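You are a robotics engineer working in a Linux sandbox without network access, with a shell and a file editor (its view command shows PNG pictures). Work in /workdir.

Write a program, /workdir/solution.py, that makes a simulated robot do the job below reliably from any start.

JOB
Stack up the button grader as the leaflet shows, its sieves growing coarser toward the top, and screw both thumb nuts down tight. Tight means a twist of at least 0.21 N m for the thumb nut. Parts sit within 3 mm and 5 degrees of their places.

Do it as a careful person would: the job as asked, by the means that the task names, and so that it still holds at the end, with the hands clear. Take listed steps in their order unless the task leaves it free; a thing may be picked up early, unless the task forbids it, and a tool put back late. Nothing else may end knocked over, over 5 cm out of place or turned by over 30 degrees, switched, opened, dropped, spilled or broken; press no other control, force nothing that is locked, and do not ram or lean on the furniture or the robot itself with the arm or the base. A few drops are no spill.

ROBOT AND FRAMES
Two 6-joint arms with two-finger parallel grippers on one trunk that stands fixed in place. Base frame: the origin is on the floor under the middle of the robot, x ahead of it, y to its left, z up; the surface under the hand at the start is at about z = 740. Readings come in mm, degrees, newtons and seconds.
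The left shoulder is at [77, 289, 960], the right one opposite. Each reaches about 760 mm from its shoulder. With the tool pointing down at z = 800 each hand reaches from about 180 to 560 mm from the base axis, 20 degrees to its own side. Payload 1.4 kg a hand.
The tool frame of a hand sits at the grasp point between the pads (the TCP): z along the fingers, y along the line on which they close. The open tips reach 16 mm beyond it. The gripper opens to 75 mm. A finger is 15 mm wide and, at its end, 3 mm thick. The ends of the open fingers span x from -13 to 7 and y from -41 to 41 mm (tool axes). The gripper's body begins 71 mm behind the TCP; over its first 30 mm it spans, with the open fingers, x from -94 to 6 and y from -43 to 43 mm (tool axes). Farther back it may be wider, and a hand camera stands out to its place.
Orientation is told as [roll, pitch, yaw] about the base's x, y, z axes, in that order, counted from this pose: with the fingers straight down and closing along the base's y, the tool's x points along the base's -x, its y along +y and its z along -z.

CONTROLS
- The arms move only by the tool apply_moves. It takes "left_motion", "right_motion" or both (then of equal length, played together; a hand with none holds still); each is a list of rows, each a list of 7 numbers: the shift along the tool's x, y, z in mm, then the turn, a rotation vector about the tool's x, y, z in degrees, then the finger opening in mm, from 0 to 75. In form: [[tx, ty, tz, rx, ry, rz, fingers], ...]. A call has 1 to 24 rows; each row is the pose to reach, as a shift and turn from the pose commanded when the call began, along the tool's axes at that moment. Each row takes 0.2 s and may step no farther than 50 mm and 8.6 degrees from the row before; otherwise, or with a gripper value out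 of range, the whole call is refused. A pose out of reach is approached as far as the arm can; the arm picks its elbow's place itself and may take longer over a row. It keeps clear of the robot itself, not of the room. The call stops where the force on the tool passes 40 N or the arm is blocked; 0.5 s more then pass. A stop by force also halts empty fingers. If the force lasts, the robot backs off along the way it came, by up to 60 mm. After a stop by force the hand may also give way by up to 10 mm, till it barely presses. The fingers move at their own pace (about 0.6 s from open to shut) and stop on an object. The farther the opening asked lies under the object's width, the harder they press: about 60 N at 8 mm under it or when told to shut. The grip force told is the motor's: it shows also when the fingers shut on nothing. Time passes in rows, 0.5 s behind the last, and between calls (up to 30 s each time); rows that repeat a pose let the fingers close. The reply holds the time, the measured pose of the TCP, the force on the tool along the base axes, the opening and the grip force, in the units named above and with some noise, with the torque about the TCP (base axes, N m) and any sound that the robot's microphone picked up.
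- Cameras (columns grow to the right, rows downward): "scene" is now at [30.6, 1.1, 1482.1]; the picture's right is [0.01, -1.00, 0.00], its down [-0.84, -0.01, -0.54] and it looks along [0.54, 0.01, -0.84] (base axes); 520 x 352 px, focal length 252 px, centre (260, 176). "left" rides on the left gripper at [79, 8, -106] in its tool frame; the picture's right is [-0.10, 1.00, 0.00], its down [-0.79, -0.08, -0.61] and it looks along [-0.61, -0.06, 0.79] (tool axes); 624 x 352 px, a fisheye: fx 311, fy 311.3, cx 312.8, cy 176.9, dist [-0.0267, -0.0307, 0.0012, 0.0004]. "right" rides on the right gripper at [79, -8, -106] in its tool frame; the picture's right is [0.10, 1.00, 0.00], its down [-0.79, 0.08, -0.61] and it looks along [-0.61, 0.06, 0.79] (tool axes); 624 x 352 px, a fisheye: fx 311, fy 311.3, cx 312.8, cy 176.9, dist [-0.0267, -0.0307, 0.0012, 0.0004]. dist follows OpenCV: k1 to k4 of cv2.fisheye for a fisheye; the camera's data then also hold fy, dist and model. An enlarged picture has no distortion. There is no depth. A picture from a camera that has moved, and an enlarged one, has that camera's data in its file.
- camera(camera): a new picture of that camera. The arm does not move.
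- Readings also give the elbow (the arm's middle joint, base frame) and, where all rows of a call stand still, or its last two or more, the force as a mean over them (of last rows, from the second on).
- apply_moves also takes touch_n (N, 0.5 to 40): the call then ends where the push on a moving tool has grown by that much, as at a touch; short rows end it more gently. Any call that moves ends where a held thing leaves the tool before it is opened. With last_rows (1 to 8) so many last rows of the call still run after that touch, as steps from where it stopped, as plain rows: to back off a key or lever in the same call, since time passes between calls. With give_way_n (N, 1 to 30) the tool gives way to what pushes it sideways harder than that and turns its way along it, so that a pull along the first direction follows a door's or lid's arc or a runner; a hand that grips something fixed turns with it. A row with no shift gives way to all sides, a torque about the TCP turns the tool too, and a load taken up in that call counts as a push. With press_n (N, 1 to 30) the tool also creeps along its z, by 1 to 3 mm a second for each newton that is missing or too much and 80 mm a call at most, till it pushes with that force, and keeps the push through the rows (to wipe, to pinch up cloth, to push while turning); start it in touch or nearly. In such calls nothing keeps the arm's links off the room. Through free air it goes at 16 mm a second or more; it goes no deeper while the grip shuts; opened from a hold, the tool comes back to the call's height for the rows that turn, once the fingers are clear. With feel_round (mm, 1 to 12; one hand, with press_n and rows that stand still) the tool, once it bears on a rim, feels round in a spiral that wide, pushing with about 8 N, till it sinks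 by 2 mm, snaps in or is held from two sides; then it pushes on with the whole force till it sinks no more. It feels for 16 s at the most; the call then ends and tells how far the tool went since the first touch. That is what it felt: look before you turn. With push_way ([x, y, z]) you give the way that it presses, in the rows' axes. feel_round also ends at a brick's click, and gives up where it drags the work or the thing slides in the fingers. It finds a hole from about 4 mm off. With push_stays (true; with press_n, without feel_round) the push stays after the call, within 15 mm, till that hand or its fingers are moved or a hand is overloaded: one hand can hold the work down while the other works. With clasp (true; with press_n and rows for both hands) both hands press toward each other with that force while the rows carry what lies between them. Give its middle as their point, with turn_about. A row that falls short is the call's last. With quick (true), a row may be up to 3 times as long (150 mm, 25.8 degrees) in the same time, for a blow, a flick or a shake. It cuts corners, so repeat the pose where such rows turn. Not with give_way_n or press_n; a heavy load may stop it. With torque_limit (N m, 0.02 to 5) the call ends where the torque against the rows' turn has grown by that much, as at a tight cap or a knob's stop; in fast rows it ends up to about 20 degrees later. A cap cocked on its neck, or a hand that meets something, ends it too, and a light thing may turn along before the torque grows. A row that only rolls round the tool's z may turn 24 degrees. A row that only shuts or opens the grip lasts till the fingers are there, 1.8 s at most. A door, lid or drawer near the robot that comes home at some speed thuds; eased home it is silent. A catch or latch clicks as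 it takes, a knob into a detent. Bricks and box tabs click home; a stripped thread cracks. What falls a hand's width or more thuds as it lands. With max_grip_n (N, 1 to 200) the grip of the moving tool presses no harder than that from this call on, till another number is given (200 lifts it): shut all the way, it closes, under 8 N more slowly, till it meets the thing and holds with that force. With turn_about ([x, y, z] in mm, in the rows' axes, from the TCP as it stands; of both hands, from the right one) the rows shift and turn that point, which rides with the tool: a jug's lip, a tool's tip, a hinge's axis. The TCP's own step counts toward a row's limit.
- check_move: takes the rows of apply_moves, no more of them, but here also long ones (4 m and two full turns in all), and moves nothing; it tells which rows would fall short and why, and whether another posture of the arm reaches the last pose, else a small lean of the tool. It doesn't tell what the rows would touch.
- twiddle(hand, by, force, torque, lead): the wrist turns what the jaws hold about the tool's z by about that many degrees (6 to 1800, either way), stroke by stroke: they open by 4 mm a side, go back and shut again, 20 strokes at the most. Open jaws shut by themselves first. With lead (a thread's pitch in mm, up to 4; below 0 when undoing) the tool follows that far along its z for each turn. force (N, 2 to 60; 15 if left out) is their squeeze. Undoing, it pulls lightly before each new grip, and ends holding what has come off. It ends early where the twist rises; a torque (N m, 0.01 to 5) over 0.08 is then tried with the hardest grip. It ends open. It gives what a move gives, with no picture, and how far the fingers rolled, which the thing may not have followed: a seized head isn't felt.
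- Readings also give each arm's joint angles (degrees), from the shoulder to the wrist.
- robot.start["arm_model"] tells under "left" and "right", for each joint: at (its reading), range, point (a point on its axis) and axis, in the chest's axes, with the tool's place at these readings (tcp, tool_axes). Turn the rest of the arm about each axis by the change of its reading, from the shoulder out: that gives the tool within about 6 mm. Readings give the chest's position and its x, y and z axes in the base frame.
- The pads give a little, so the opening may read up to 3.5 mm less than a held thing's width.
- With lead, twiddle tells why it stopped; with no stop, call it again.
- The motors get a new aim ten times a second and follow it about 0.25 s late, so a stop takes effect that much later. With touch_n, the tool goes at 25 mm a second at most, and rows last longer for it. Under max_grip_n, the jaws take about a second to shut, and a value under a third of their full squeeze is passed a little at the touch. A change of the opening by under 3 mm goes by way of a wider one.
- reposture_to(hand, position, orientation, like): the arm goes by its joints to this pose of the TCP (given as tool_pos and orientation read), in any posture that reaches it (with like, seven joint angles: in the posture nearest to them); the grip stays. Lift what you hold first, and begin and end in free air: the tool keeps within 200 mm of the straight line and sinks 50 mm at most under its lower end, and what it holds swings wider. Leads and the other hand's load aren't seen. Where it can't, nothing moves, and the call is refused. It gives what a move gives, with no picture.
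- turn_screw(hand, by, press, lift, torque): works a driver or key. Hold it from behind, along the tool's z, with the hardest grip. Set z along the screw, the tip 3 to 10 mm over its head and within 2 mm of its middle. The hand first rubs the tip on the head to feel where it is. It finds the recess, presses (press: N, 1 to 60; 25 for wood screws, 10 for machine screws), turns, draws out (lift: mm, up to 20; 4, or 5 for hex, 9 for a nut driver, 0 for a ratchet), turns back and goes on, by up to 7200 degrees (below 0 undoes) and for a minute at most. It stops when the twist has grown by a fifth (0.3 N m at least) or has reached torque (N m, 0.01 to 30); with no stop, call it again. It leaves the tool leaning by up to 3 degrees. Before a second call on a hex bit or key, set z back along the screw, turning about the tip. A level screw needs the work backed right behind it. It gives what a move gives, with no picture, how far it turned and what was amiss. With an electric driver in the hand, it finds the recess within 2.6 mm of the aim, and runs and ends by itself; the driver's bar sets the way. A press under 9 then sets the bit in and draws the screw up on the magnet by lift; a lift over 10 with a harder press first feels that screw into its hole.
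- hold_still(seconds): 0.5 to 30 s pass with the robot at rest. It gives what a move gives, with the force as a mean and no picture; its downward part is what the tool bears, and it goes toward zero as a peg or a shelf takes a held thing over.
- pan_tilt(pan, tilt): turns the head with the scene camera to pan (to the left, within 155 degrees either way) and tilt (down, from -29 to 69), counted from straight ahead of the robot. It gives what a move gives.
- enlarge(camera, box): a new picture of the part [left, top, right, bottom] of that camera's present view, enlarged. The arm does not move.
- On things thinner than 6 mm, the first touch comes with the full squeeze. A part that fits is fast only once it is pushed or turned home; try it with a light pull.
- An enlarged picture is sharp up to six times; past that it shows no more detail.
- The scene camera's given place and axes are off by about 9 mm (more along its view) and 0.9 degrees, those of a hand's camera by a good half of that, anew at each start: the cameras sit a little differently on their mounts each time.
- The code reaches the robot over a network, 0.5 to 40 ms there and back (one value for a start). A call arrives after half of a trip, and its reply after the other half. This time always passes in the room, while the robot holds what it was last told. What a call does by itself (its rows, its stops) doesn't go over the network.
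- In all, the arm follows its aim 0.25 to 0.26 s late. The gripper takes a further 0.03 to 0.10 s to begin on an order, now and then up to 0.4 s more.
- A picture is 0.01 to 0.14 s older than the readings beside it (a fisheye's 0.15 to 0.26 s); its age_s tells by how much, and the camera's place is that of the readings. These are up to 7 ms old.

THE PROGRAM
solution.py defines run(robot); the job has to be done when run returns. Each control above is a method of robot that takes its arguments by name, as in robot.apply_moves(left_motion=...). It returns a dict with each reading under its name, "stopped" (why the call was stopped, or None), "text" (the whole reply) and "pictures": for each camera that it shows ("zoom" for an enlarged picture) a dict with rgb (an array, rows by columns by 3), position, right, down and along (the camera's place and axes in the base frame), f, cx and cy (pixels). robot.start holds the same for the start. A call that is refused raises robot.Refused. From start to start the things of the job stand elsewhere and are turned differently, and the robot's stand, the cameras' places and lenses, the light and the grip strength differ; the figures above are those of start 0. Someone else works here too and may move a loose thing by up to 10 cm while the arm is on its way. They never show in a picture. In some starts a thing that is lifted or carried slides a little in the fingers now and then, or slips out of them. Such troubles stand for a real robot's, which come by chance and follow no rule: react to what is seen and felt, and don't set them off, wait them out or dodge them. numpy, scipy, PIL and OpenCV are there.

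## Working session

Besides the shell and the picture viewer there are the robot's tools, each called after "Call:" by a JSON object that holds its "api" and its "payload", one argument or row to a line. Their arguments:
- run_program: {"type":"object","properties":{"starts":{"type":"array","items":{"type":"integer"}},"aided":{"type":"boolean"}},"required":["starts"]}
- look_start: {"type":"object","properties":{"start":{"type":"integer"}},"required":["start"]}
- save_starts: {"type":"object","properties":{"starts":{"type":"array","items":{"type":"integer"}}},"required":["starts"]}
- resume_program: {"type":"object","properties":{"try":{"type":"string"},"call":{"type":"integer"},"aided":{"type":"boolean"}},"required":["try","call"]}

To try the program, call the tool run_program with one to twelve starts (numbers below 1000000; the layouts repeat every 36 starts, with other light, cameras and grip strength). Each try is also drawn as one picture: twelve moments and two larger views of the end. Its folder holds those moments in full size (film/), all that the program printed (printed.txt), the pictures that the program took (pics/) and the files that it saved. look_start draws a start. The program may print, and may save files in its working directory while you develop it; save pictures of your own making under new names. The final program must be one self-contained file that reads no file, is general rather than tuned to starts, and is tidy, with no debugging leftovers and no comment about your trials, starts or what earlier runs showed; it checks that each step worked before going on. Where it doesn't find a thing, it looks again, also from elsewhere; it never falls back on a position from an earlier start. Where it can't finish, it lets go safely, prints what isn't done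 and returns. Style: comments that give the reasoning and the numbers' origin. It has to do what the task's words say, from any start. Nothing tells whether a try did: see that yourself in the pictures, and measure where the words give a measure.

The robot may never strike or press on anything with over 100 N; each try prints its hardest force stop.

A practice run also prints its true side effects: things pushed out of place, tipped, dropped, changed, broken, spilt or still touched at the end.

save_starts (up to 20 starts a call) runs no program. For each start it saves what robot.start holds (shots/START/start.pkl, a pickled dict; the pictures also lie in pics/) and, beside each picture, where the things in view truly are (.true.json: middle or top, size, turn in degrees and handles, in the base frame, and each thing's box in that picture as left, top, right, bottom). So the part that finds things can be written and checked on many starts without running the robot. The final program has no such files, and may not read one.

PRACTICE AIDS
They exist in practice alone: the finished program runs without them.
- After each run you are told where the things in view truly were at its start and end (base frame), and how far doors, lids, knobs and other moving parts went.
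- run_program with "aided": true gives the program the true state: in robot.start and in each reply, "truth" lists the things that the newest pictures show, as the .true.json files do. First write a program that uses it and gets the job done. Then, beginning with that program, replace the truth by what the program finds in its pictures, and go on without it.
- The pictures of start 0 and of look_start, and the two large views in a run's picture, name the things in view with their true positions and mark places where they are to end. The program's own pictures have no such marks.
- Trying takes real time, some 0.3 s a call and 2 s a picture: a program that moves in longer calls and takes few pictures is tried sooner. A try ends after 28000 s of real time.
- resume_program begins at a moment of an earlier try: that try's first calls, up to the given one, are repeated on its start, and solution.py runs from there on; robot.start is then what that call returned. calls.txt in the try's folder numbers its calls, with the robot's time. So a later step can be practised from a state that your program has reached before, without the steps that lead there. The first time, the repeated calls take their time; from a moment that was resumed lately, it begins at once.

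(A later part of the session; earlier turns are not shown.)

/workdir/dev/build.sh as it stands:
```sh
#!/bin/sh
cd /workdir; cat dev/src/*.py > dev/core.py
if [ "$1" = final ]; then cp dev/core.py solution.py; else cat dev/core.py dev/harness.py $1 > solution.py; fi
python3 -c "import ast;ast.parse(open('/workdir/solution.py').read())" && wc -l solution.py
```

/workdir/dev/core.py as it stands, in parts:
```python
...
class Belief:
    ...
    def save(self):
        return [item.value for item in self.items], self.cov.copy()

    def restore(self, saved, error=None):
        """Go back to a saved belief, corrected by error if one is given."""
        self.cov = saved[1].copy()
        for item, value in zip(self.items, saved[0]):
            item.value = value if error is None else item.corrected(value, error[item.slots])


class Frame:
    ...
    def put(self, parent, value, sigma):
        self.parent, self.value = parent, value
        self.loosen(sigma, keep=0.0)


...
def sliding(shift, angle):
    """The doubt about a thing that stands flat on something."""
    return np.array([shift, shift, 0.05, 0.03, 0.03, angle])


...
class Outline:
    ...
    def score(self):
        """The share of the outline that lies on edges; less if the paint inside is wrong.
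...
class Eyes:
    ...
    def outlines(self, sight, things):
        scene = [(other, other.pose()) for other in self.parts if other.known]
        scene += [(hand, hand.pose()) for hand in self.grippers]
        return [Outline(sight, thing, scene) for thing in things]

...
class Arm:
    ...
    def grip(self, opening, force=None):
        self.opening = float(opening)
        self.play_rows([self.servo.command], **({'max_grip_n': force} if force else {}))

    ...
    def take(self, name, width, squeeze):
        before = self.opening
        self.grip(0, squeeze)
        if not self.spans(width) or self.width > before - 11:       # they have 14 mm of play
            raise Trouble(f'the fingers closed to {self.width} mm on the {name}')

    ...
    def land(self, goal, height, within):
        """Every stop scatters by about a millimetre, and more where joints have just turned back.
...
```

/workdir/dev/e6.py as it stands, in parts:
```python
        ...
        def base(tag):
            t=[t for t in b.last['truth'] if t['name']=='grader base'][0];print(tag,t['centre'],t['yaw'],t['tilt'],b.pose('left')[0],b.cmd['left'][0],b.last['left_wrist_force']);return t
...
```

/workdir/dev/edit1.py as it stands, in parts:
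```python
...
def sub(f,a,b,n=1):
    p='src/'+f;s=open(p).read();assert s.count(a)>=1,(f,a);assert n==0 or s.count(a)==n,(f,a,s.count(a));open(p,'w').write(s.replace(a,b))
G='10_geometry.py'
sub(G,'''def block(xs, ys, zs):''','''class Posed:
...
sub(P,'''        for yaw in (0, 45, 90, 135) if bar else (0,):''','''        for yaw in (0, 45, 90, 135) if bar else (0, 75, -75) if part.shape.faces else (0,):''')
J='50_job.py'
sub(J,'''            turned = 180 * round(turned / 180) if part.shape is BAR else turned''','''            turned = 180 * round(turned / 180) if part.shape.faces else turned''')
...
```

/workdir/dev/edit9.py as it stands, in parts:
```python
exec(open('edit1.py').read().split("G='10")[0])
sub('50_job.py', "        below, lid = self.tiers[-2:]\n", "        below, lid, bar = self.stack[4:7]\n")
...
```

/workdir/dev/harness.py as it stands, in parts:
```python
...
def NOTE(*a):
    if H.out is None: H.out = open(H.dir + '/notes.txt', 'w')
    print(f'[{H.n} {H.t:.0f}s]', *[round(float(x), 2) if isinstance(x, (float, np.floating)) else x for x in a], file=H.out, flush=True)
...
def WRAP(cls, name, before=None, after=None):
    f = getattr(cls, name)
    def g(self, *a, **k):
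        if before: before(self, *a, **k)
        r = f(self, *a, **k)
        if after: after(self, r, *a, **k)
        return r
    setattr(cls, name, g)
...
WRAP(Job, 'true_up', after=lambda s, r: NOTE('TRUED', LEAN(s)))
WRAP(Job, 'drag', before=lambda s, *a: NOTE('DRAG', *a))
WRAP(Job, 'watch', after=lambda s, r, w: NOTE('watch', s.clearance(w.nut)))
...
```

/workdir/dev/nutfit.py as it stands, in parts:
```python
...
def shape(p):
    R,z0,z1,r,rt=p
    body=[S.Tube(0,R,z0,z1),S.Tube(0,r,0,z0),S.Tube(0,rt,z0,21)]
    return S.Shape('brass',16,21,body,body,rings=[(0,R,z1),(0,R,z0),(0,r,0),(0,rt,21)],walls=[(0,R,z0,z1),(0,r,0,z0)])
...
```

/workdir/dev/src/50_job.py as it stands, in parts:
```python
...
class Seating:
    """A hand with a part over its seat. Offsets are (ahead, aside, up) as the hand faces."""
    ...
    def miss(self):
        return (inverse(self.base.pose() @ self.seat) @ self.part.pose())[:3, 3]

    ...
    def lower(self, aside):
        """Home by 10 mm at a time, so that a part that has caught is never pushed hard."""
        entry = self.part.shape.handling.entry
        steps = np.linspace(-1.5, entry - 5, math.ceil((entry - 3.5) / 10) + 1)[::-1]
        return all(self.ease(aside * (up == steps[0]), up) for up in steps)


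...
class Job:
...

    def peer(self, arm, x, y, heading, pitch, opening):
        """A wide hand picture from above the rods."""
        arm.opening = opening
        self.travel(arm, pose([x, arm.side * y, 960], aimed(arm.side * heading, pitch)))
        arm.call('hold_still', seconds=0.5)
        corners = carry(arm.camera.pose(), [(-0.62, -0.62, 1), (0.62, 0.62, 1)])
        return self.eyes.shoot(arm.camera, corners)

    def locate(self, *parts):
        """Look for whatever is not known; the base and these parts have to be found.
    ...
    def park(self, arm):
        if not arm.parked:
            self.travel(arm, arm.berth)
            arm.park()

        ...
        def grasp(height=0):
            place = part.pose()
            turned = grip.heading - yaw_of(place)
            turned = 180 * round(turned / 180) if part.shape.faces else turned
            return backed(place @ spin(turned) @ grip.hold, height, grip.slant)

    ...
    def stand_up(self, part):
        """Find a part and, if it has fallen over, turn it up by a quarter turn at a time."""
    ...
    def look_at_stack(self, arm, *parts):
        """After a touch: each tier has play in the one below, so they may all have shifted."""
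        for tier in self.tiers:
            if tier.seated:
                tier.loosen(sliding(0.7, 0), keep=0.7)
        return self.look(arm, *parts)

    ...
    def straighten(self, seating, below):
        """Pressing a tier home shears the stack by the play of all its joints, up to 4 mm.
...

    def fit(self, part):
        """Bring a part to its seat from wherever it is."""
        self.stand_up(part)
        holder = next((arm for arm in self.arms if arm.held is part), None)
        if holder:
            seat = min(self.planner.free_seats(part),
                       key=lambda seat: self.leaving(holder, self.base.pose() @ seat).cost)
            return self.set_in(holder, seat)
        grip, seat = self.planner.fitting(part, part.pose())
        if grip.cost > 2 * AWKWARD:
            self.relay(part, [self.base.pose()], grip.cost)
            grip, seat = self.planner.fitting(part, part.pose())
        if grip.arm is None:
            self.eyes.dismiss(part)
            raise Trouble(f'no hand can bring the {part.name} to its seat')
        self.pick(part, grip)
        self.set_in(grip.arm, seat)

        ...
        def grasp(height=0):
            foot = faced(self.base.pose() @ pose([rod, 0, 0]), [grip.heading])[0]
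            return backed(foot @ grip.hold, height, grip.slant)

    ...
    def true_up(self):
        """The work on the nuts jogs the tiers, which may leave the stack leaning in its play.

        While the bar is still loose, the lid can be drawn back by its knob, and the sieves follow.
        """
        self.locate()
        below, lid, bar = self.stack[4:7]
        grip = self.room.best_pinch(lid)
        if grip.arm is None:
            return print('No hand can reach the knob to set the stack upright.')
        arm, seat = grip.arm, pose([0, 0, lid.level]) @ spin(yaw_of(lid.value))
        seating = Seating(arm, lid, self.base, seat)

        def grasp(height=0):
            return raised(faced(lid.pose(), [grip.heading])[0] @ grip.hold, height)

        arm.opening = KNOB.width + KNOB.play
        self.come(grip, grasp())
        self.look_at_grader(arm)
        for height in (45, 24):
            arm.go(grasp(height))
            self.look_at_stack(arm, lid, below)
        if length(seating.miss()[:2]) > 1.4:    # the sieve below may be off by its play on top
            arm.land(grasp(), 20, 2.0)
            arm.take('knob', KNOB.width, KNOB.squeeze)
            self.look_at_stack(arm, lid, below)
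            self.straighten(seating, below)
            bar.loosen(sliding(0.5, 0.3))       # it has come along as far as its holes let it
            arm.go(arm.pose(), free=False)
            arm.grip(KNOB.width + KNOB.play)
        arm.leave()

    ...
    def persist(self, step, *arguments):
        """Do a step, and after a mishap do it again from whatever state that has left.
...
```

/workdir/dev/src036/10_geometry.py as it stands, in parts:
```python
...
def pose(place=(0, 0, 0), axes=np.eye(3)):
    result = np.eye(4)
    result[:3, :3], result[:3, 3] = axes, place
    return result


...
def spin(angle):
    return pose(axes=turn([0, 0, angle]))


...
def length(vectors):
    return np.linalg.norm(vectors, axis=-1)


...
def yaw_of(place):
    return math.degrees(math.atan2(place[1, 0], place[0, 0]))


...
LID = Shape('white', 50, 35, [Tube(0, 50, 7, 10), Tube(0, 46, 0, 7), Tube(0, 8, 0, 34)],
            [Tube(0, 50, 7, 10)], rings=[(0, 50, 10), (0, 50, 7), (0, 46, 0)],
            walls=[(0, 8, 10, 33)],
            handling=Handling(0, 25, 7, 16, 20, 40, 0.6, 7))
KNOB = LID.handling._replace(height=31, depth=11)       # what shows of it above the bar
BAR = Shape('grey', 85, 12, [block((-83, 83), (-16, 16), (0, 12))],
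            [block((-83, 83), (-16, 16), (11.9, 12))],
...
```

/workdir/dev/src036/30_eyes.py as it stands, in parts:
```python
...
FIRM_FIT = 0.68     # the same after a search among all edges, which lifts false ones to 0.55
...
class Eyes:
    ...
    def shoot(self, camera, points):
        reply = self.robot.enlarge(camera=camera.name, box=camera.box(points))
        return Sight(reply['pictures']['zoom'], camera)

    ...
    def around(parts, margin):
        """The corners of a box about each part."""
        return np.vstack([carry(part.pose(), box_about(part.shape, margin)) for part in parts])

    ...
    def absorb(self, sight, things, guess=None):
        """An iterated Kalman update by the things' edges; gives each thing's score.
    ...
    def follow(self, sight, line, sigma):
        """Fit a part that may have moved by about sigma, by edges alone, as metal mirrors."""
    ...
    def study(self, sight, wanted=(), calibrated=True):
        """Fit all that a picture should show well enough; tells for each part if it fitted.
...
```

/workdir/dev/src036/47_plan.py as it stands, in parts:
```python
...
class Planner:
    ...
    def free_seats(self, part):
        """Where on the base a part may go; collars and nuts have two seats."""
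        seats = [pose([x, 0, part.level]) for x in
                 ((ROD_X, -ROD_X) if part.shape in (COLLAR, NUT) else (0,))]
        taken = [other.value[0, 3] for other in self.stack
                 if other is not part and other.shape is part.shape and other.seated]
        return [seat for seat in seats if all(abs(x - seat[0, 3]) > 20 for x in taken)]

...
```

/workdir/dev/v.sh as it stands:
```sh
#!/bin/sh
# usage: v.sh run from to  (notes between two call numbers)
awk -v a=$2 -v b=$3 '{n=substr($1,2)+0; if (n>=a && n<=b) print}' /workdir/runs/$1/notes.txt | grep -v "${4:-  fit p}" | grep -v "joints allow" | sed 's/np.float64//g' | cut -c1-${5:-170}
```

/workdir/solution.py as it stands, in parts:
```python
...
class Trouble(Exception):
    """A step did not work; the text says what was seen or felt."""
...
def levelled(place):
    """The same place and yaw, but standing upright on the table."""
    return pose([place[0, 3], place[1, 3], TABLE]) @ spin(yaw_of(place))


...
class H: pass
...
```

View /workdir/pics/a.png

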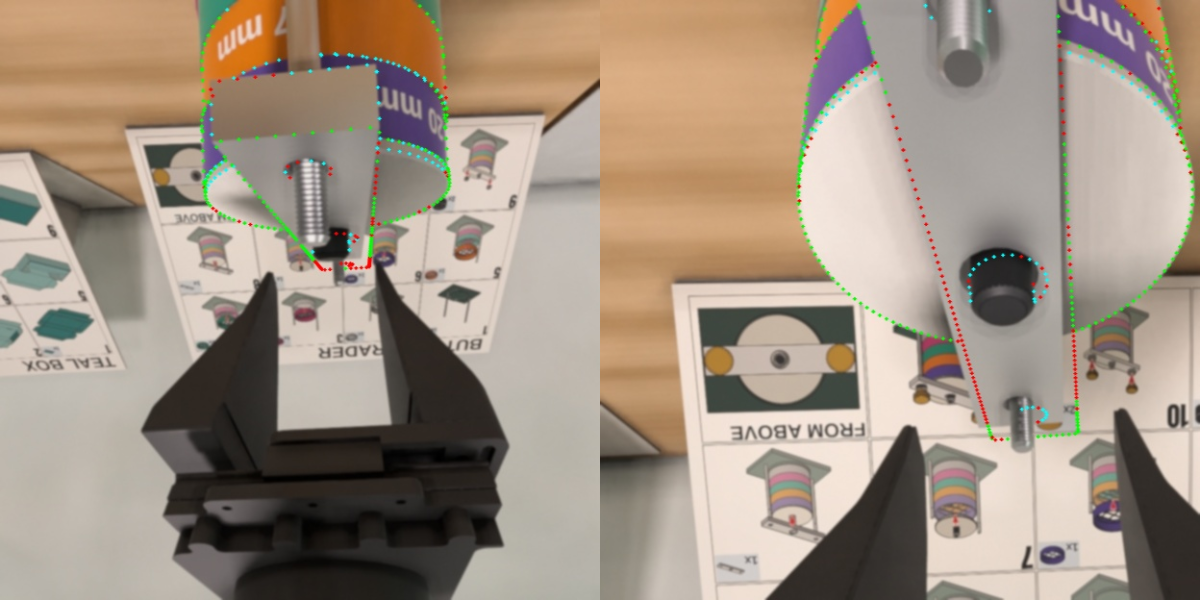

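```bash
cd /workdir; dev/v.sh 033_start161 150 167 "fit p" 150 | tail -22; dev/v.sh 032_start112 240 247 "fit p" 150 | tail -8; echo; n=$(grep -m1 "TROUBLE" runs/036_start183/notes.txt | sed 's/^\[\([0-9]*\).*/\1/'); dev/v.sh 036_start183 $((n-4)) $((n)) "fit p\|LEAN" 150; echo;  n=$(grep -m1 "TROUBLE" runs/036_start194/notes.txt | sed 's/^\[\([0-9]*\).*/\1/'); dev/v.sh 036_start194 $((n-7)) $((n)) "LEAN" 190
```

```text
[152 242s] look look_at_stack base teal catc! pink! [-1.6  -0.61  1.07]
[152 242s]   err base(2.0,8.6,-0.5) pink(2.2,8.8,-0.4) teal(2.0,7.2,0.6)
[155 244s] look look_at_stack base teal catc! pink [ 1.29 -0.3   1.97]
[155 244s]   err base(1.3,8.2,-0.5) pink(2.1,8.1,-0.4) teal(2.4,7.6,0.5)
[158 247s] look look_at_stack base teal catc! pink [0.61 1.13 0.18]
[158 247s]   err base(1.0,6.6,-0.5) pink(1.4,7.1,-0.4) teal(2.0,6.8,-0.3)
[161 250s] look look_at_stack base teal catc! pink! [-2.71 -0.01  0.91]
[161 250s]   err base(1.8,7.6,-0.5) pink(3.2,8.2,-0.4) teal(2.5,7.1,0.4)
[161 250s] release teal sieve
[165 254s] look release base catc! pink teal False
[165 254s]   err base(1.7,7.4,-0.5) teal(2.5,7.2,0.0)
[166 257s] TROUBLE Mishap: the teal sieve does not sit right.
[166 257s] CHECKPOINT 166
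[166 257s] PICK teal sieve (0.71, 'left', 28, -8.0, 137, array([ 0., -0., -0.]))
[242 371s] straightened [-1.07  0.71] [ 4.   -0.6   7.96]
[242 371s]   err base(-0.1,1.0,-0.2) oran(-0.4,1.6,-0.1) purp(-0.6,1.9,-0.2 t1)
[246 375s] released purple sieve True [ 0.44 -0.03  2.83 -2.38 -3.64  0.  ]
[246 375s]   err base(0.2,1.5,-0.1) purp(0.2,2.2,-0.4 t5)
[247 377s] SEATED purple sieve [ 4.42 -0.48  2.83] ca[ 1. -1.] pi[2. 0.] te[1. 0.] or[0. 1.] pu[2. 2.]
[247 377s] TROUBLE the purple sieve does not sit right
[247 377s] CHECKPOINT 247
[247 377s] PICK purple sieve 1.3 left 41 ((-40.0), (86.82399804136298), array([ 0., -0., -0.]))

[718 1188s] look look_at_stack oran purp lid clam! coll coll thum thum [-0.37  0.22 -0.06]
[718 1188s]   err base(-2.8,-5.1,-0.1) purp(-2.8,-4.4,-0.1) lid(-2.0,-4.7,-0.2)
[721 1195s]     landed [ 0.79 -0.5   2.07 -0.22  0.01  0.11]
[722 1196s] TROUBLE Mishap: the fingers closed to 31.7 mm on the knob.
[722 1196s] CHECKPOINT 722

[552 866s] gripped thumb nut 30.8 27.1
[555 869s]   fit p130.1 left f=733 thum=0.97
[555 869s]   fit p130.2 left f=733 
[555 869s] look pick thum False
[555 869s]   err base(-14.5,3.0,-0.0) thum(-13.9,-1.2,0.2)
[559 879s]   fit p131.1 left f=313 thum=0.91
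[559 879s]   fit p131.2 left f=313 lid=0.02 clam=0.37 coll=0.95
[559 879s]   fit p131.3 left f=313 lid=0.63 clam=0.38 coll=0.95
[559 879s]   fit p131.4 left f=313 lid=0.74 clam=0.40 coll=0.24
[559 879s]   fit p131.5 left f=313 lid=0.02 clam=0.37 coll=0.95
[559 879s]   fit p131.6 left f=313 coll=0.89
[559 879s] look look_at_grader thum lid! clam! coll [-1.69 -0.33 24.07]
[559 879s]   err base(-14.1,2.7,0.1) thum(-14.2,4.4,-0.9 t1)
[559 879s] TROUBLE Mishap: the base is not where it was seen.
[559 879s] CHECKPOINT 559
```

```bash
cd /workdir; for s in 189 191; do for n in $(grep "TROUBLE.*\(reach\|seated as\)" runs/036_start$s/notes.txt | sed 's/^\[\([0-9]*\).*/\1/' | uniq); do echo "-- $s"; dev/v.sh 036_start$s $((n-9)) $n "fit p\|  err\|CHECKP\|settle\|  turn" 130 | tail -7; done; done; sed -n 1,60p dev/src/47_plan.py
```

```text
-- 189
[78 134s] look release clam coll thum thum None
[79 136s] relay purple sieve (1.21, 'right', 41, 32.0, 60, array([ 0.,  0., -0.])) 1.17 (array([592., -60.]), 0.0)
[79 136s] PICK purple sieve (1.21, 'right', 41, 32.0, 60, array([ 0.,  0., -0.]))
[87 169s] look pick base purp None
[87 169s] TROUBLE Mishap: a pose is out of the right arm's reach.
-- 189
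[639 1073s] look pick thum False
[643 1083s] look look_at_grader thum lid clam coll [-2.57 -1.55 19.39]
[646 1086s] look enter thum clam coll [-4.31  0.21 24.73]
[647 1088s] TROUBLE Mishap: a pose is out of the left arm's reach.
-- 189
[639 1073s] look pick thum False
[643 1083s] look look_at_grader thum lid clam coll [-2.57 -1.55 19.39]
[646 1086s] look enter thum clam coll [-4.31  0.21 24.73]
[647 1088s] TROUBLE Mishap: a pose is out of the left arm's reach.
[648 1090s] TROUBLE Mishap: the thumb nut cannot be seated as it is held.
[648 1090s] relay thumb nut (0.02, 'left', 46, -48.0, 60, array([ 0., -0., -0.])) 2.91 (array([400., -60.]), 0.0)
-- 191
[330 525s] look enter base lid pink teal oran purp [ 2.3   1.31 27.16]
[335 532s]     landed [-1.81 -1.48 -8.33 -0.46  0.97 -0.07]
[337 534s] look enter base lid pink teal oran purp [11.28  0.5  13.91]
[337 534s] TROUBLE Mishap: a pose is out of the right arm's reach.
-- 191
[330 525s] look enter base lid pink teal oran purp [ 2.3   1.31 27.16]
[335 532s]     landed [-1.81 -1.48 -8.33 -0.46  0.97 -0.07]
[337 534s] look enter base lid pink teal oran purp [11.28  0.5  13.91]
[337 534s] TROUBLE Mishap: a pose is out of the right arm's reach.
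[338 536s] TROUBLE Mishap: the lid cannot be seated as it is held.
[338 536s] relay lid (0.0, 'right', 22, 0.0, 60, array([ 0., -0., -0.])) 1.03 (array([ 400., -300.]), 0.0)


HARD = 2.6      # seats that cost more than this are at the very end of an arm's reach
AWKWARD = 4.5   # the same for taking a part and seating it, together


def dragged(place, rod, step):
    """Where the base ends when a rod, free to spin in the fingers, is moved by a step.

    It slides along the pull and turns by the pull's moment over the square of 79 mm, which is
    the measured mean radius of its feet's friction.
    """
    for _ in range(20):
        lever = np.cross([0, 0, 1], place[:3, 0] * rod) / 79
        slide = np.linalg.solve(np.eye(3) + np.outer(lever, lever), step * [1, 1, 0] / 20)
        place = shifted(place, np.r_[slide, 0, 0, math.degrees(lever @ slide / 79)])
    return place


class Planner:
    """Looks ahead: rehearses the job in the model, and finds ways round what cannot be done."""

    def __init__(self, room):
        self.room, self.base, self.stack = room, room.base, room.parts[1:]

    def free_seats(self, part):
        """Where on the base a part may go; collars and nuts have two seats."""
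        seats = [pose([x, 0, part.level]) for x in
                 ((ROD_X, -ROD_X) if part.shape in (COLLAR, NUT) else (0,))]
        taken = [other.value[0, 3] for other in self.stack
                 if other is not part and other.shape is part.shape and other.seated]
        return [seat for seat in seats if all(abs(x - seat[0, 3]) > 20 for x in taken)]

    def fitting(self, part, place):
        """The best grip to bring a part from a place to a seat, and that seat.

        A fallen part has to be turned up first, and needs the grip for that.
        """
        if isinstance(part.shape, Fallen):
            return self.room.best_grip(part, [place]), None
        return min(((self.room.best_grip(part, [place, self.base.pose() @ seat]), seat)
                    for seat in self.free_seats(part)), key=lambda plan: plan[0].cost)

    @contextmanager
    def rehearsal(self, site, until=None):
        """For a while, imagine the base at a site and all parts before `until` on it."""
        before = [dict(vars(part)) for part in self.room.parts]
        self.base.value = site
        for part in itertools.takewhile(lambda part: part is not until, self.stack):
            if not part.seated:
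                part.parent, part.value, part.seated = self.base, self.free_seats(part)[0], True
        try:
            yield
        finally:
            for part, state in zip(self.room.parts, before):
                vars(part).update(state)

    def hardship(self, site):
        """The cost of the worst seat with the base at a site. The trays' are never the worst."""
        bar = self.stack[6]
```

```bash
cd /workdir/dev; cat > edit10.py <<'E'
exec(open('edit1.py').read().split("G='10")[0])
sub('10_geometry.py', """KNOB = LID.handling._replace(height=31, depth=11)       # what shows of it above the bar
""", """KNOB = LID.handling._replace(height=32, depth=11, play=14)      # what shows of it above the bar
""")
sub('50_job.py', """        While the bar is still loose, the lid can be drawn back by its knob, and the sieves follow.
        \"\"\"
        self.locate()
        below, lid, bar = self.stack[4:7]
""", """        While the bar is still loose, the lid can be drawn back by its knob, and the sieves follow.
        The top one strays most: the bar keeps the lid within 2.5 mm, and the others lie lower.
        \"\"\"
        self.locate()
        sieve, lid, bar = self.stack[4:7]
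""")
sub('50_job.py', """        arm, seat = grip.arm, pose([0, 0, lid.level]) @ spin(yaw_of(lid.value))
        seating = Seating(arm, lid, self.base, seat)
""", """        arm, seat = grip.arm, pose([0, 0, sieve.level]) @ spin(yaw_of(sieve.value))
        seating = Seating(arm, sieve, self.base, seat)
""")
sub('50_job.py', """            self.look_at_stack(arm, lid, below)
        if length(seating.miss()[:2]) > 1.4:    # the sieve below may be off by its play on top
            arm.land(grasp(), 20, 2.0)
            arm.take('knob', KNOB.width, KNOB.squeeze)
            self.look_at_stack(arm, lid, below)
            self.straighten(seating, below)
""", """            self.look_at_stack(arm, sieve, lid)
        if length(seating.miss()[:2]) > 1.4:    # these looks may be off by a millimetre
            arm.land(grasp(), 20, 2.0)
            arm.take('knob', KNOB.width, KNOB.squeeze)
            self.look_at_stack(arm, sieve, lid)
            self.straighten(seating, lid)
""")
sub('50_job.py', """    def fit(self, part):
        \"\"\"Bring a part to its seat from wherever it is.\"\"\"
""", """    def sits(self, part):
        \"\"\"A part that was lost or misjudged over the grader may be in its seat after all.\"\"\"
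        self.locate()
        sight = self.overlook()[0]
        before, saved = dict(vars(part)), self.belief.save()
        for seat in self.planner.free_seats(part):
            part.put(self.base, seat, [0.7, 0.7, 0.2, 0.1, 0.1, 0.3])
            part.shape, part.known = part.shape.upright, True
            if self.eyes.absorb(sight, [part])[part] >= FIRM_FIT:
                part.seated, part.maybe_fallen = True, False
                return True
            vars(part).update(before)
            self.belief.restore(saved)
        return False

    def fit(self, part):
        \"\"\"Bring a part to its seat from wherever it is.\"\"\"
        if (part.parent is self.base or not part.known) and self.sits(part):
            return None
""")
sub('50_job.py', """    def peer(self, arm, x, y, heading, pitch, opening):
""", """    def overlook(self):
        \"\"\"A close picture of the grader from the head, and which of the parts in it fit.\"\"\"
        for arm in self.arms:
            self.park(arm)
        sight = self.eyes.shoot(self.scene, self.eyes.around([self.base], 10))
        return sight, self.eyes.study(sight)

    def peer(self, arm, x, y, heading, pitch, opening):
""")
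E
python3 edit10.py; sed -n '/def free_seats/,/return \[seat/p' src/47_plan.py; grep -n "fit p.*scene" ../runs/036_start18[0146]/notes.txt | awk -F: '{l[$1]=$3} END{for(k in l) print l[k]}' | cut -c1-200; sed -n '/^def around\|    def around/,/^$/p;/    def shoot/,/^$/p' src/30_eyes.py
```

```text
    def free_seats(self, part):
        """Where on the base a part may go; collars and nuts have two seats."""
        seats = [pose([x, 0, part.level]) for x in
                 ((ROD_X, -ROD_X) if part.shape in (COLLAR, NUT) else (0,))]
        taken = [other.value[0, 3] for other in self.stack
                 if other is not part and other.shape is part.shape and other.seated]
        return [seat for seat in seats if all(abs(x - seat[0, 3]) > 20 for x in taken)]
[806 1260s]   fit p150.2 scene f=786 pink=0.91 teal=1.00 oran=0.94 purp=0.66 lid=0.89 clam=1.00 coll=0.74 thum=0.91 thum=0.90
[829 1344s]   fit p150.3 scene f=987 pink=1.00 teal=0.91 oran=0.91 purp=1.00 lid=0.87 clam=1.00 coll=0.95 coll=0.89 thum=0.85 thum=0.84
[884 1430s]   fit p166.2 scene f=838 pink=0.82 teal=0.91 oran=0.89 purp=0.92 lid=0.78 clam=0.89 coll=0.91 thum=0.85 thum=0.90
[892 1458s]   fit p150.2 scene f=866 pink=0.87 teal=0.93 oran=0.92 purp=0.89 lid=0.87 clam=0.97 coll=1.00 coll=0.91 thum=0.81 thum=0.91
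    def shoot(self, camera, points):
        reply = self.robot.enlarge(camera=camera.name, box=camera.box(points))
        return Sight(reply['pictures']['zoom'], camera)

    def around(parts, margin):
        """The corners of a box about each part."""
        return np.vstack([carry(part.pose(), box_about(part.shape, margin)) for part in parts])
```

```bash
cd /workdir/dev; python3 - <<'E'
import re
p='src/50_job.py';s=open(p).read()
a=s.index("    def overlook(self):");b=s.index("    def peer(self, arm")
s=s[:a]+s[b:]
a=s.index("    def sits(self, part):");b=s.index("        self.stand_up(part)\n        holder")
s=s[:a]+'''    def sits(self, part):
        """A part that has been lost sight of may be in its seat; if it is, it counts as seated."""
        self.locate()
        before, saved = dict(vars(part)), self.belief.save()
        part.shape, part.known, part.seated = part.shape.upright, True, True
        for seat in self.planner.free_seats(part):
            part.put(self.base, seat, sliding(0.7, 0.3))
            sight = self.eyes.shoot(self.scene, self.eyes.around([part], 20))
            self.eyes.study(sight)
            if self.eyes.outlines(sight, [part])[0].score() >= FIRM_FIT:
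                return True
            self.belief.restore(saved)
        vars(part).update(before)
        return False

    def fit(self, part):
        """Bring a part to its seat from wherever it is."""
        if not part.known and self.sits(part):
            return None
'''+s[b:]
open(p,'w').write(s)
E
awk 'length>100' src/*.py; sed -n '/    def fit(self, part)/,/making room/p' src/50_job.py
cat > x_sits.py <<'E'
# after each part is seated: what would the seat test say of it, and of the next part?
def SEATSCORE(job, part):
    for arm in job.arms: job.park(arm)
    out = []
    states = [dict(vars(p)) for p in job.parts]; saved = job.belief.save(); cam = dict(vars(job.scene))
    part.shape, part.known, part.seated = part.shape.upright, True, True
    for seat in job.planner.free_seats(part):
        part.put(job.base, seat, sliding(0.7, 0.3))
        sight = job.eyes.shoot(job.scene, job.eyes.around([part], 20)); job.eyes.study(sight)
        out.append(round(float(job.eyes.outlines(sight, [part])[0].score()), 2)); job.belief.restore(saved)
    for p, st in zip(job.parts, states): vars(p).update(st)
    job.belief.restore(saved)
    return out
_persist2 = Job.persist
def persist2(self, step, *a):
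    if step.__name__ == 'fit' and not a[0].seated:
        no = SEATSCORE(self, a[0]); _persist2(self, step, *a); NOTE('SEATSCORE', a[0].name, 'empty', no, 'there', SEATSCORE(self, a[0]))
    else: return _persist2(self, step, *a)
Job.persist = persist2
E
python3 - <<'E'
p='/workdir/dev/harness.py';s=open(p).read()
s=s.replace("WRAP(Job, 'drag',","WRAP(Job, 'sits', after=lambda s, r, p: NOTE('SITS', p.name, r))\nWRAP(Job, 'drag',",1)
open(p,'w').write(s)
E
cat > x_stop.py <<'E'
def _do(self):
    self.persist(self.fit, self.stack[6]); self.persist(self.fit, self.stack[7])
Job.do = _do
E
cd ..; dev/resume.sh runs/036_start196/ck_308.bin dev/x_stop.py
```

```text
    def fit(self, part):
        """Bring a part to its seat from wherever it is."""
        if not part.known and self.sits(part):
            return None
        self.stand_up(part)
        holder = next((arm for arm in self.arms if arm.held is part), None)
        if holder:
            seat = min(self.planner.free_seats(part),
                       key=lambda seat: self.leaving(holder, self.base.pose() @ seat).cost)
            return self.set_in(holder, seat)
        grip, seat = self.planner.fitting(part, part.pose())
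        if grip.cost > 2 * AWKWARD:
            self.relay(part, [self.base.pose()], grip.cost)
            grip, seat = self.planner.fitting(part, part.pose())
        if grip.arm is None:
            self.eyes.dismiss(part)
            raise Trouble(f'no hand can bring the {part.name} to its seat')
        self.pick(part, grip)
        self.set_in(grip.arm, seat)

    # ---- making room
2544 solution.py
```

Call:
{"api": "resume_program", "payload": {
  "try": "036_start196",
  "call": 308,
  "aided": true
}}

```text
start 196: the program ran to its end; ended at 591 s after 80 calls; force stops 0; side effects: none; picture: runs/037_start196/film.png
truly, at the start (base frame, mm): grader base middle [532.0, 110.0, 828.0], turned -177.0 degrees; catch pan middle [326.0, -106.0, 755.0], turned -97.0 degrees; pink sieve middle [615.0, 270.0, 755.0], turned -83.0 degrees; teal sieve middle [486.0, -91.0, 755.0], turned -91.0 degrees; orange sieve middle [340.0, 231.0, 755.0], turned -88.0 degrees; purple sieve middle [608.0, -104.0, 755.0], turned 96.0 degrees; grader lid middle [457.0, 270.0, 757.0], turned -89.0 degrees; clamp bar middle [392.0, 75.0, 746.0], turned -87.0 degrees; collar middle [651.0, 53.0, 745.0], turned -95.0 degrees; collar middle [321.0, -204.0, 745.0], turned 35.0 degrees; thumb nut middle [299.0, -7.0, 750.0], turned -133.0 degrees; thumb nut middle [409.0, -201.0, 750.0], turned -53.0 degrees; teal box left front ear middle [354.0, -271.0, 741.0], turned to -0.0 degrees (shut 90.0, open 0.0); teal box left side middle [443.0, -271.0, 741.0], turned to 0.0 degrees (shut 90.0, open 0.0); teal box inner wall middle [305.0, -400.0, 741.0], turned to -0.0 degrees (shut 90.0, open 0.0); teal box left back ear middle [529.0, -271.0, 741.0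], turned to 0.0 degrees (shut 90.0, open 0.0)
truly, at the end (base frame, mm): grader base middle [532.0, 110.0, 828.0], turned -177.0 degrees; catch pan middle [532.0, 110.0, 770.0], turned -57.0 degrees; pink sieve middle [531.0, 110.0, 794.0], turned -96.0 degrees; teal sieve middle [532.0, 110.0, 818.0], turned -80.0 degrees; orange sieve middle [533.0, 111.0, 842.0], turned -67.0 degrees; purple sieve middle [533.0, 110.0, 866.0], turned 112.0 degrees; grader lid middle [533.0, 111.0, 892.0], turned -98.0 degrees; clamp bar middle [532.0, 110.0, 891.0], turned 3.0 degrees; collar middle [466.0, 107.0, 902.0], turned -79.0 degrees; collar middle [321.0, -204.0, 745.0], turned 35.0 degrees; thumb nut middle [299.0, -7.0, 750.0], turned -133.0 degrees; thumb nut middle [409.0, -201.0, 750.0], turned -53.0 degrees; teal box inner wall middle [305.0, -400.0, 741.0], turned to -0.0 degrees (shut 90.0, open 0.0); teal box wall top middle [331.0, -400.0, 741.0], turned to -0.0 degrees (shut 90.0, open 0.0); teal box right front ear middle [354.0, -529.0, 741.0], turned to -0.0 degrees (shut 90.0, open 0.0); teal box front wall middle [356.0, -400.0, 741.0], turned to -0.0 degrees (shut 90.0, open 0.0)
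truly, parts that move: teal box left front ear turns from 90 (shut) to 0 (open) degrees: -0 at the start, -0 to -0 on the way, -0 at the end; teal box left side turns from 90 (shut) to 0 (open) degrees: 0 at the start, 0 to 0 on the way, 0 at the end; teal box inner wall turns from 90 (shut) to 0 (open) degrees: -0 at the start, -0 to -0 on the way, -0 at the end; teal box left back ear turns from 90 (shut) to 0 (open) degrees: 0 at the start, 0 to 0 on the way, 0 at the end; teal box wall top turns from 90 (shut) to 0 (open) degrees: -0 at the start, -0 to -0 on the way, -0 at the end; teal box right front ear turns from 90 (shut) to 0 (open) degrees: -0 at the start, -0 to -0 on the way, -0 at the end; teal box front wall turns from 90 (shut) to 0 (open) degrees: -0 at the start, -0 to -0 on the way, -0 at the end; teal box left lid wing turns from 90 (shut) to 0 (open) degrees: 0 at the start, 0 to 0 on the way, 0 at the end
Not done: the collar is not in place; the thumb nut is not in place; the thumb nut is not in place; a thumb nut is not tight; a thumb nut is not tight.
```

```bash
cd /workdir; dev/v.sh 037_start196 300 400 "  err" 150 | head -40; n=$(grep -m1 "SEATED clamp" runs/037_start196/notes.txt | sed 's/^\[\([0-9]*\).*/\1/'); echo seated at $n; grep "SITS\|TROUBLE\|SEATED" runs/037_start196/notes.txt | cut -c1-150
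```

```text
[308 0s] CHECKPOINT 308
[308 0s] PICK clamp bar (0.58, 'left', 28, 4.871108934367841, 52, array([ 0., -0., -0.]))
[312 476s]   fit p89.1 left f=687 purp=0.96 lid=0.95 clam=0.31
[312 476s]   fit p89.2 left f=687 purp=0.95 lid=0.95
[312 476s]   fit p89.3 left f=687 clam=1.00
[312 476s] look pick purp lid clam None
[315 478s]   fit p90.1 left f=543 base=0.63
[315 478s]   fit p90.2 left f=543 base=0.55
[315 478s]   fit p90.3 left f=543 base=0.61
[315 478s]   fit p90.4 left f=543 teal=0.78 oran=0.95 purp=0.96 lid=0.97 clam=0.98
[315 478s] look pick base! teal oran purp lid clam None
[316 481s]     landed [ 1.55  1.    0.61  0.15 -0.12  0.14]
[317 482s] gripped clamp bar 31.9 51.0
[320 485s]   fit p91.1 left f=405 clam=0.89
[320 485s]   fit p91.2 left f=405 teal=0.68 oran=0.93 purp=0.93 lid=0.88
[320 485s] look pick clam teal oran purp lid None
[323 488s]   fit p92.1 left f=313 base=0.80
[323 488s]   fit p92.2 left f=313 base=0.80
[323 488s]   fit p92.3 left f=313 base=0.80
[323 488s]   fit p92.4 left f=313 clam=0.92
[323 488s]   fit p92.5 left f=313 pink=0.76 teal=0.89 oran=0.88 purp=1.00 lid=0.96
[323 488s] look look_at_grader base clam pink teal oran purp lid [ 0.75  0.19 56.59]
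[326 491s]   fit p93.1 left f=342 base=0.67
[326 491s]   fit p93.2 left f=342 base=0.29
[326 491s]   fit p93.3 left f=342 base=0.67
[326 491s]   fit p93.4 left f=342 clam=0.95
[326 491s]   fit p93.5 left f=342 pink=0.54 teal=0.88 oran=0.88 purp=0.93 lid=0.85
[326 491s]   fit p93.6 left f=342 pink=0.54 teal=0.88 oran=0.88 purp=0.93 lid=0.85
[326 491s] look enter base! clam pink teal oran purp lid [ 1.74 -0.58 47.09]
[329 496s]     landed [-1.01 -0.35 -1.64  0.11  0.2  -0.15]
[331 497s]   fit p94.1 left f=335 base=0.64
[331 497s]   fit p94.2 left f=335 base=0.64
[331 497s]   fit p94.3 left f=335 base=0.64
[331 497s]   fit p94.4 left f=335 clam=0.96
[331 497s]   fit p94.5 left f=335 pink=0.70 teal=0.84 oran=0.86 purp=0.82 lid=0.91
[331 497s]   fit p94.6 left f=335 pink=0.70 teal=0.84 oran=0.86 purp=0.82 lid=0.91
[331 497s] look enter base! clam pink teal oran purp lid [ 0.73  0.39 38.46]
[332 499s] down 26.0 True [-0.08  0.04 27.59] [5.5, -3.0, 0.4]
[333 501s] down 16.83 True [-0.   -0.43 19.1 ] [5.0, -2.9, -0.8]
[334 502s] down 7.67 True [ 0.47 -0.33  7.87] [-0.9, -1.0, 0.2]
seated at 342
[342 511s] SEATED clamp bar [-0. -0.  0.] ca[0. 0.] pi[-1.  0.] te[0. 0.] or[1. 1.] pu[1. 0.] li[1. 1.]
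[385 580s] SEATED collar [-0.  0.  0.] ca[0. 0.] pi[-1.  0.] te[0. 0.] or[1. 1.] pu[1. 0.] li[1. 1.]
```

```bash
cd /workdir/dev; cat >> x_sits.py <<'E'
# and now and then pretend that a part that has just been seated is lost
_set_in = Job.set_in
def set_in(self, arm, seat):
    part = arm.held; _set_in(self, arm, seat)
    if not hasattr(H, 'lose'): H.lose = set(np.random.default_rng(int(abs(self.base.pose()[0, 3]) * 100)).choice(11, 2, replace=False))
    k = self.stack.index(part)
    if k in H.lose:
        H.lose.discard(k); part.put(None, levelled(part.pose()), np.zeros(6)); part.known = part.seated = False
        raise Trouble(f'stress: {part.name}')
Job.set_in = set_in
E
./build.sh dev/x_sits.py; cp ../solution.py sol038.py; rm -rf src038; cp -r src src038
```

```text
2570 solution.py
```

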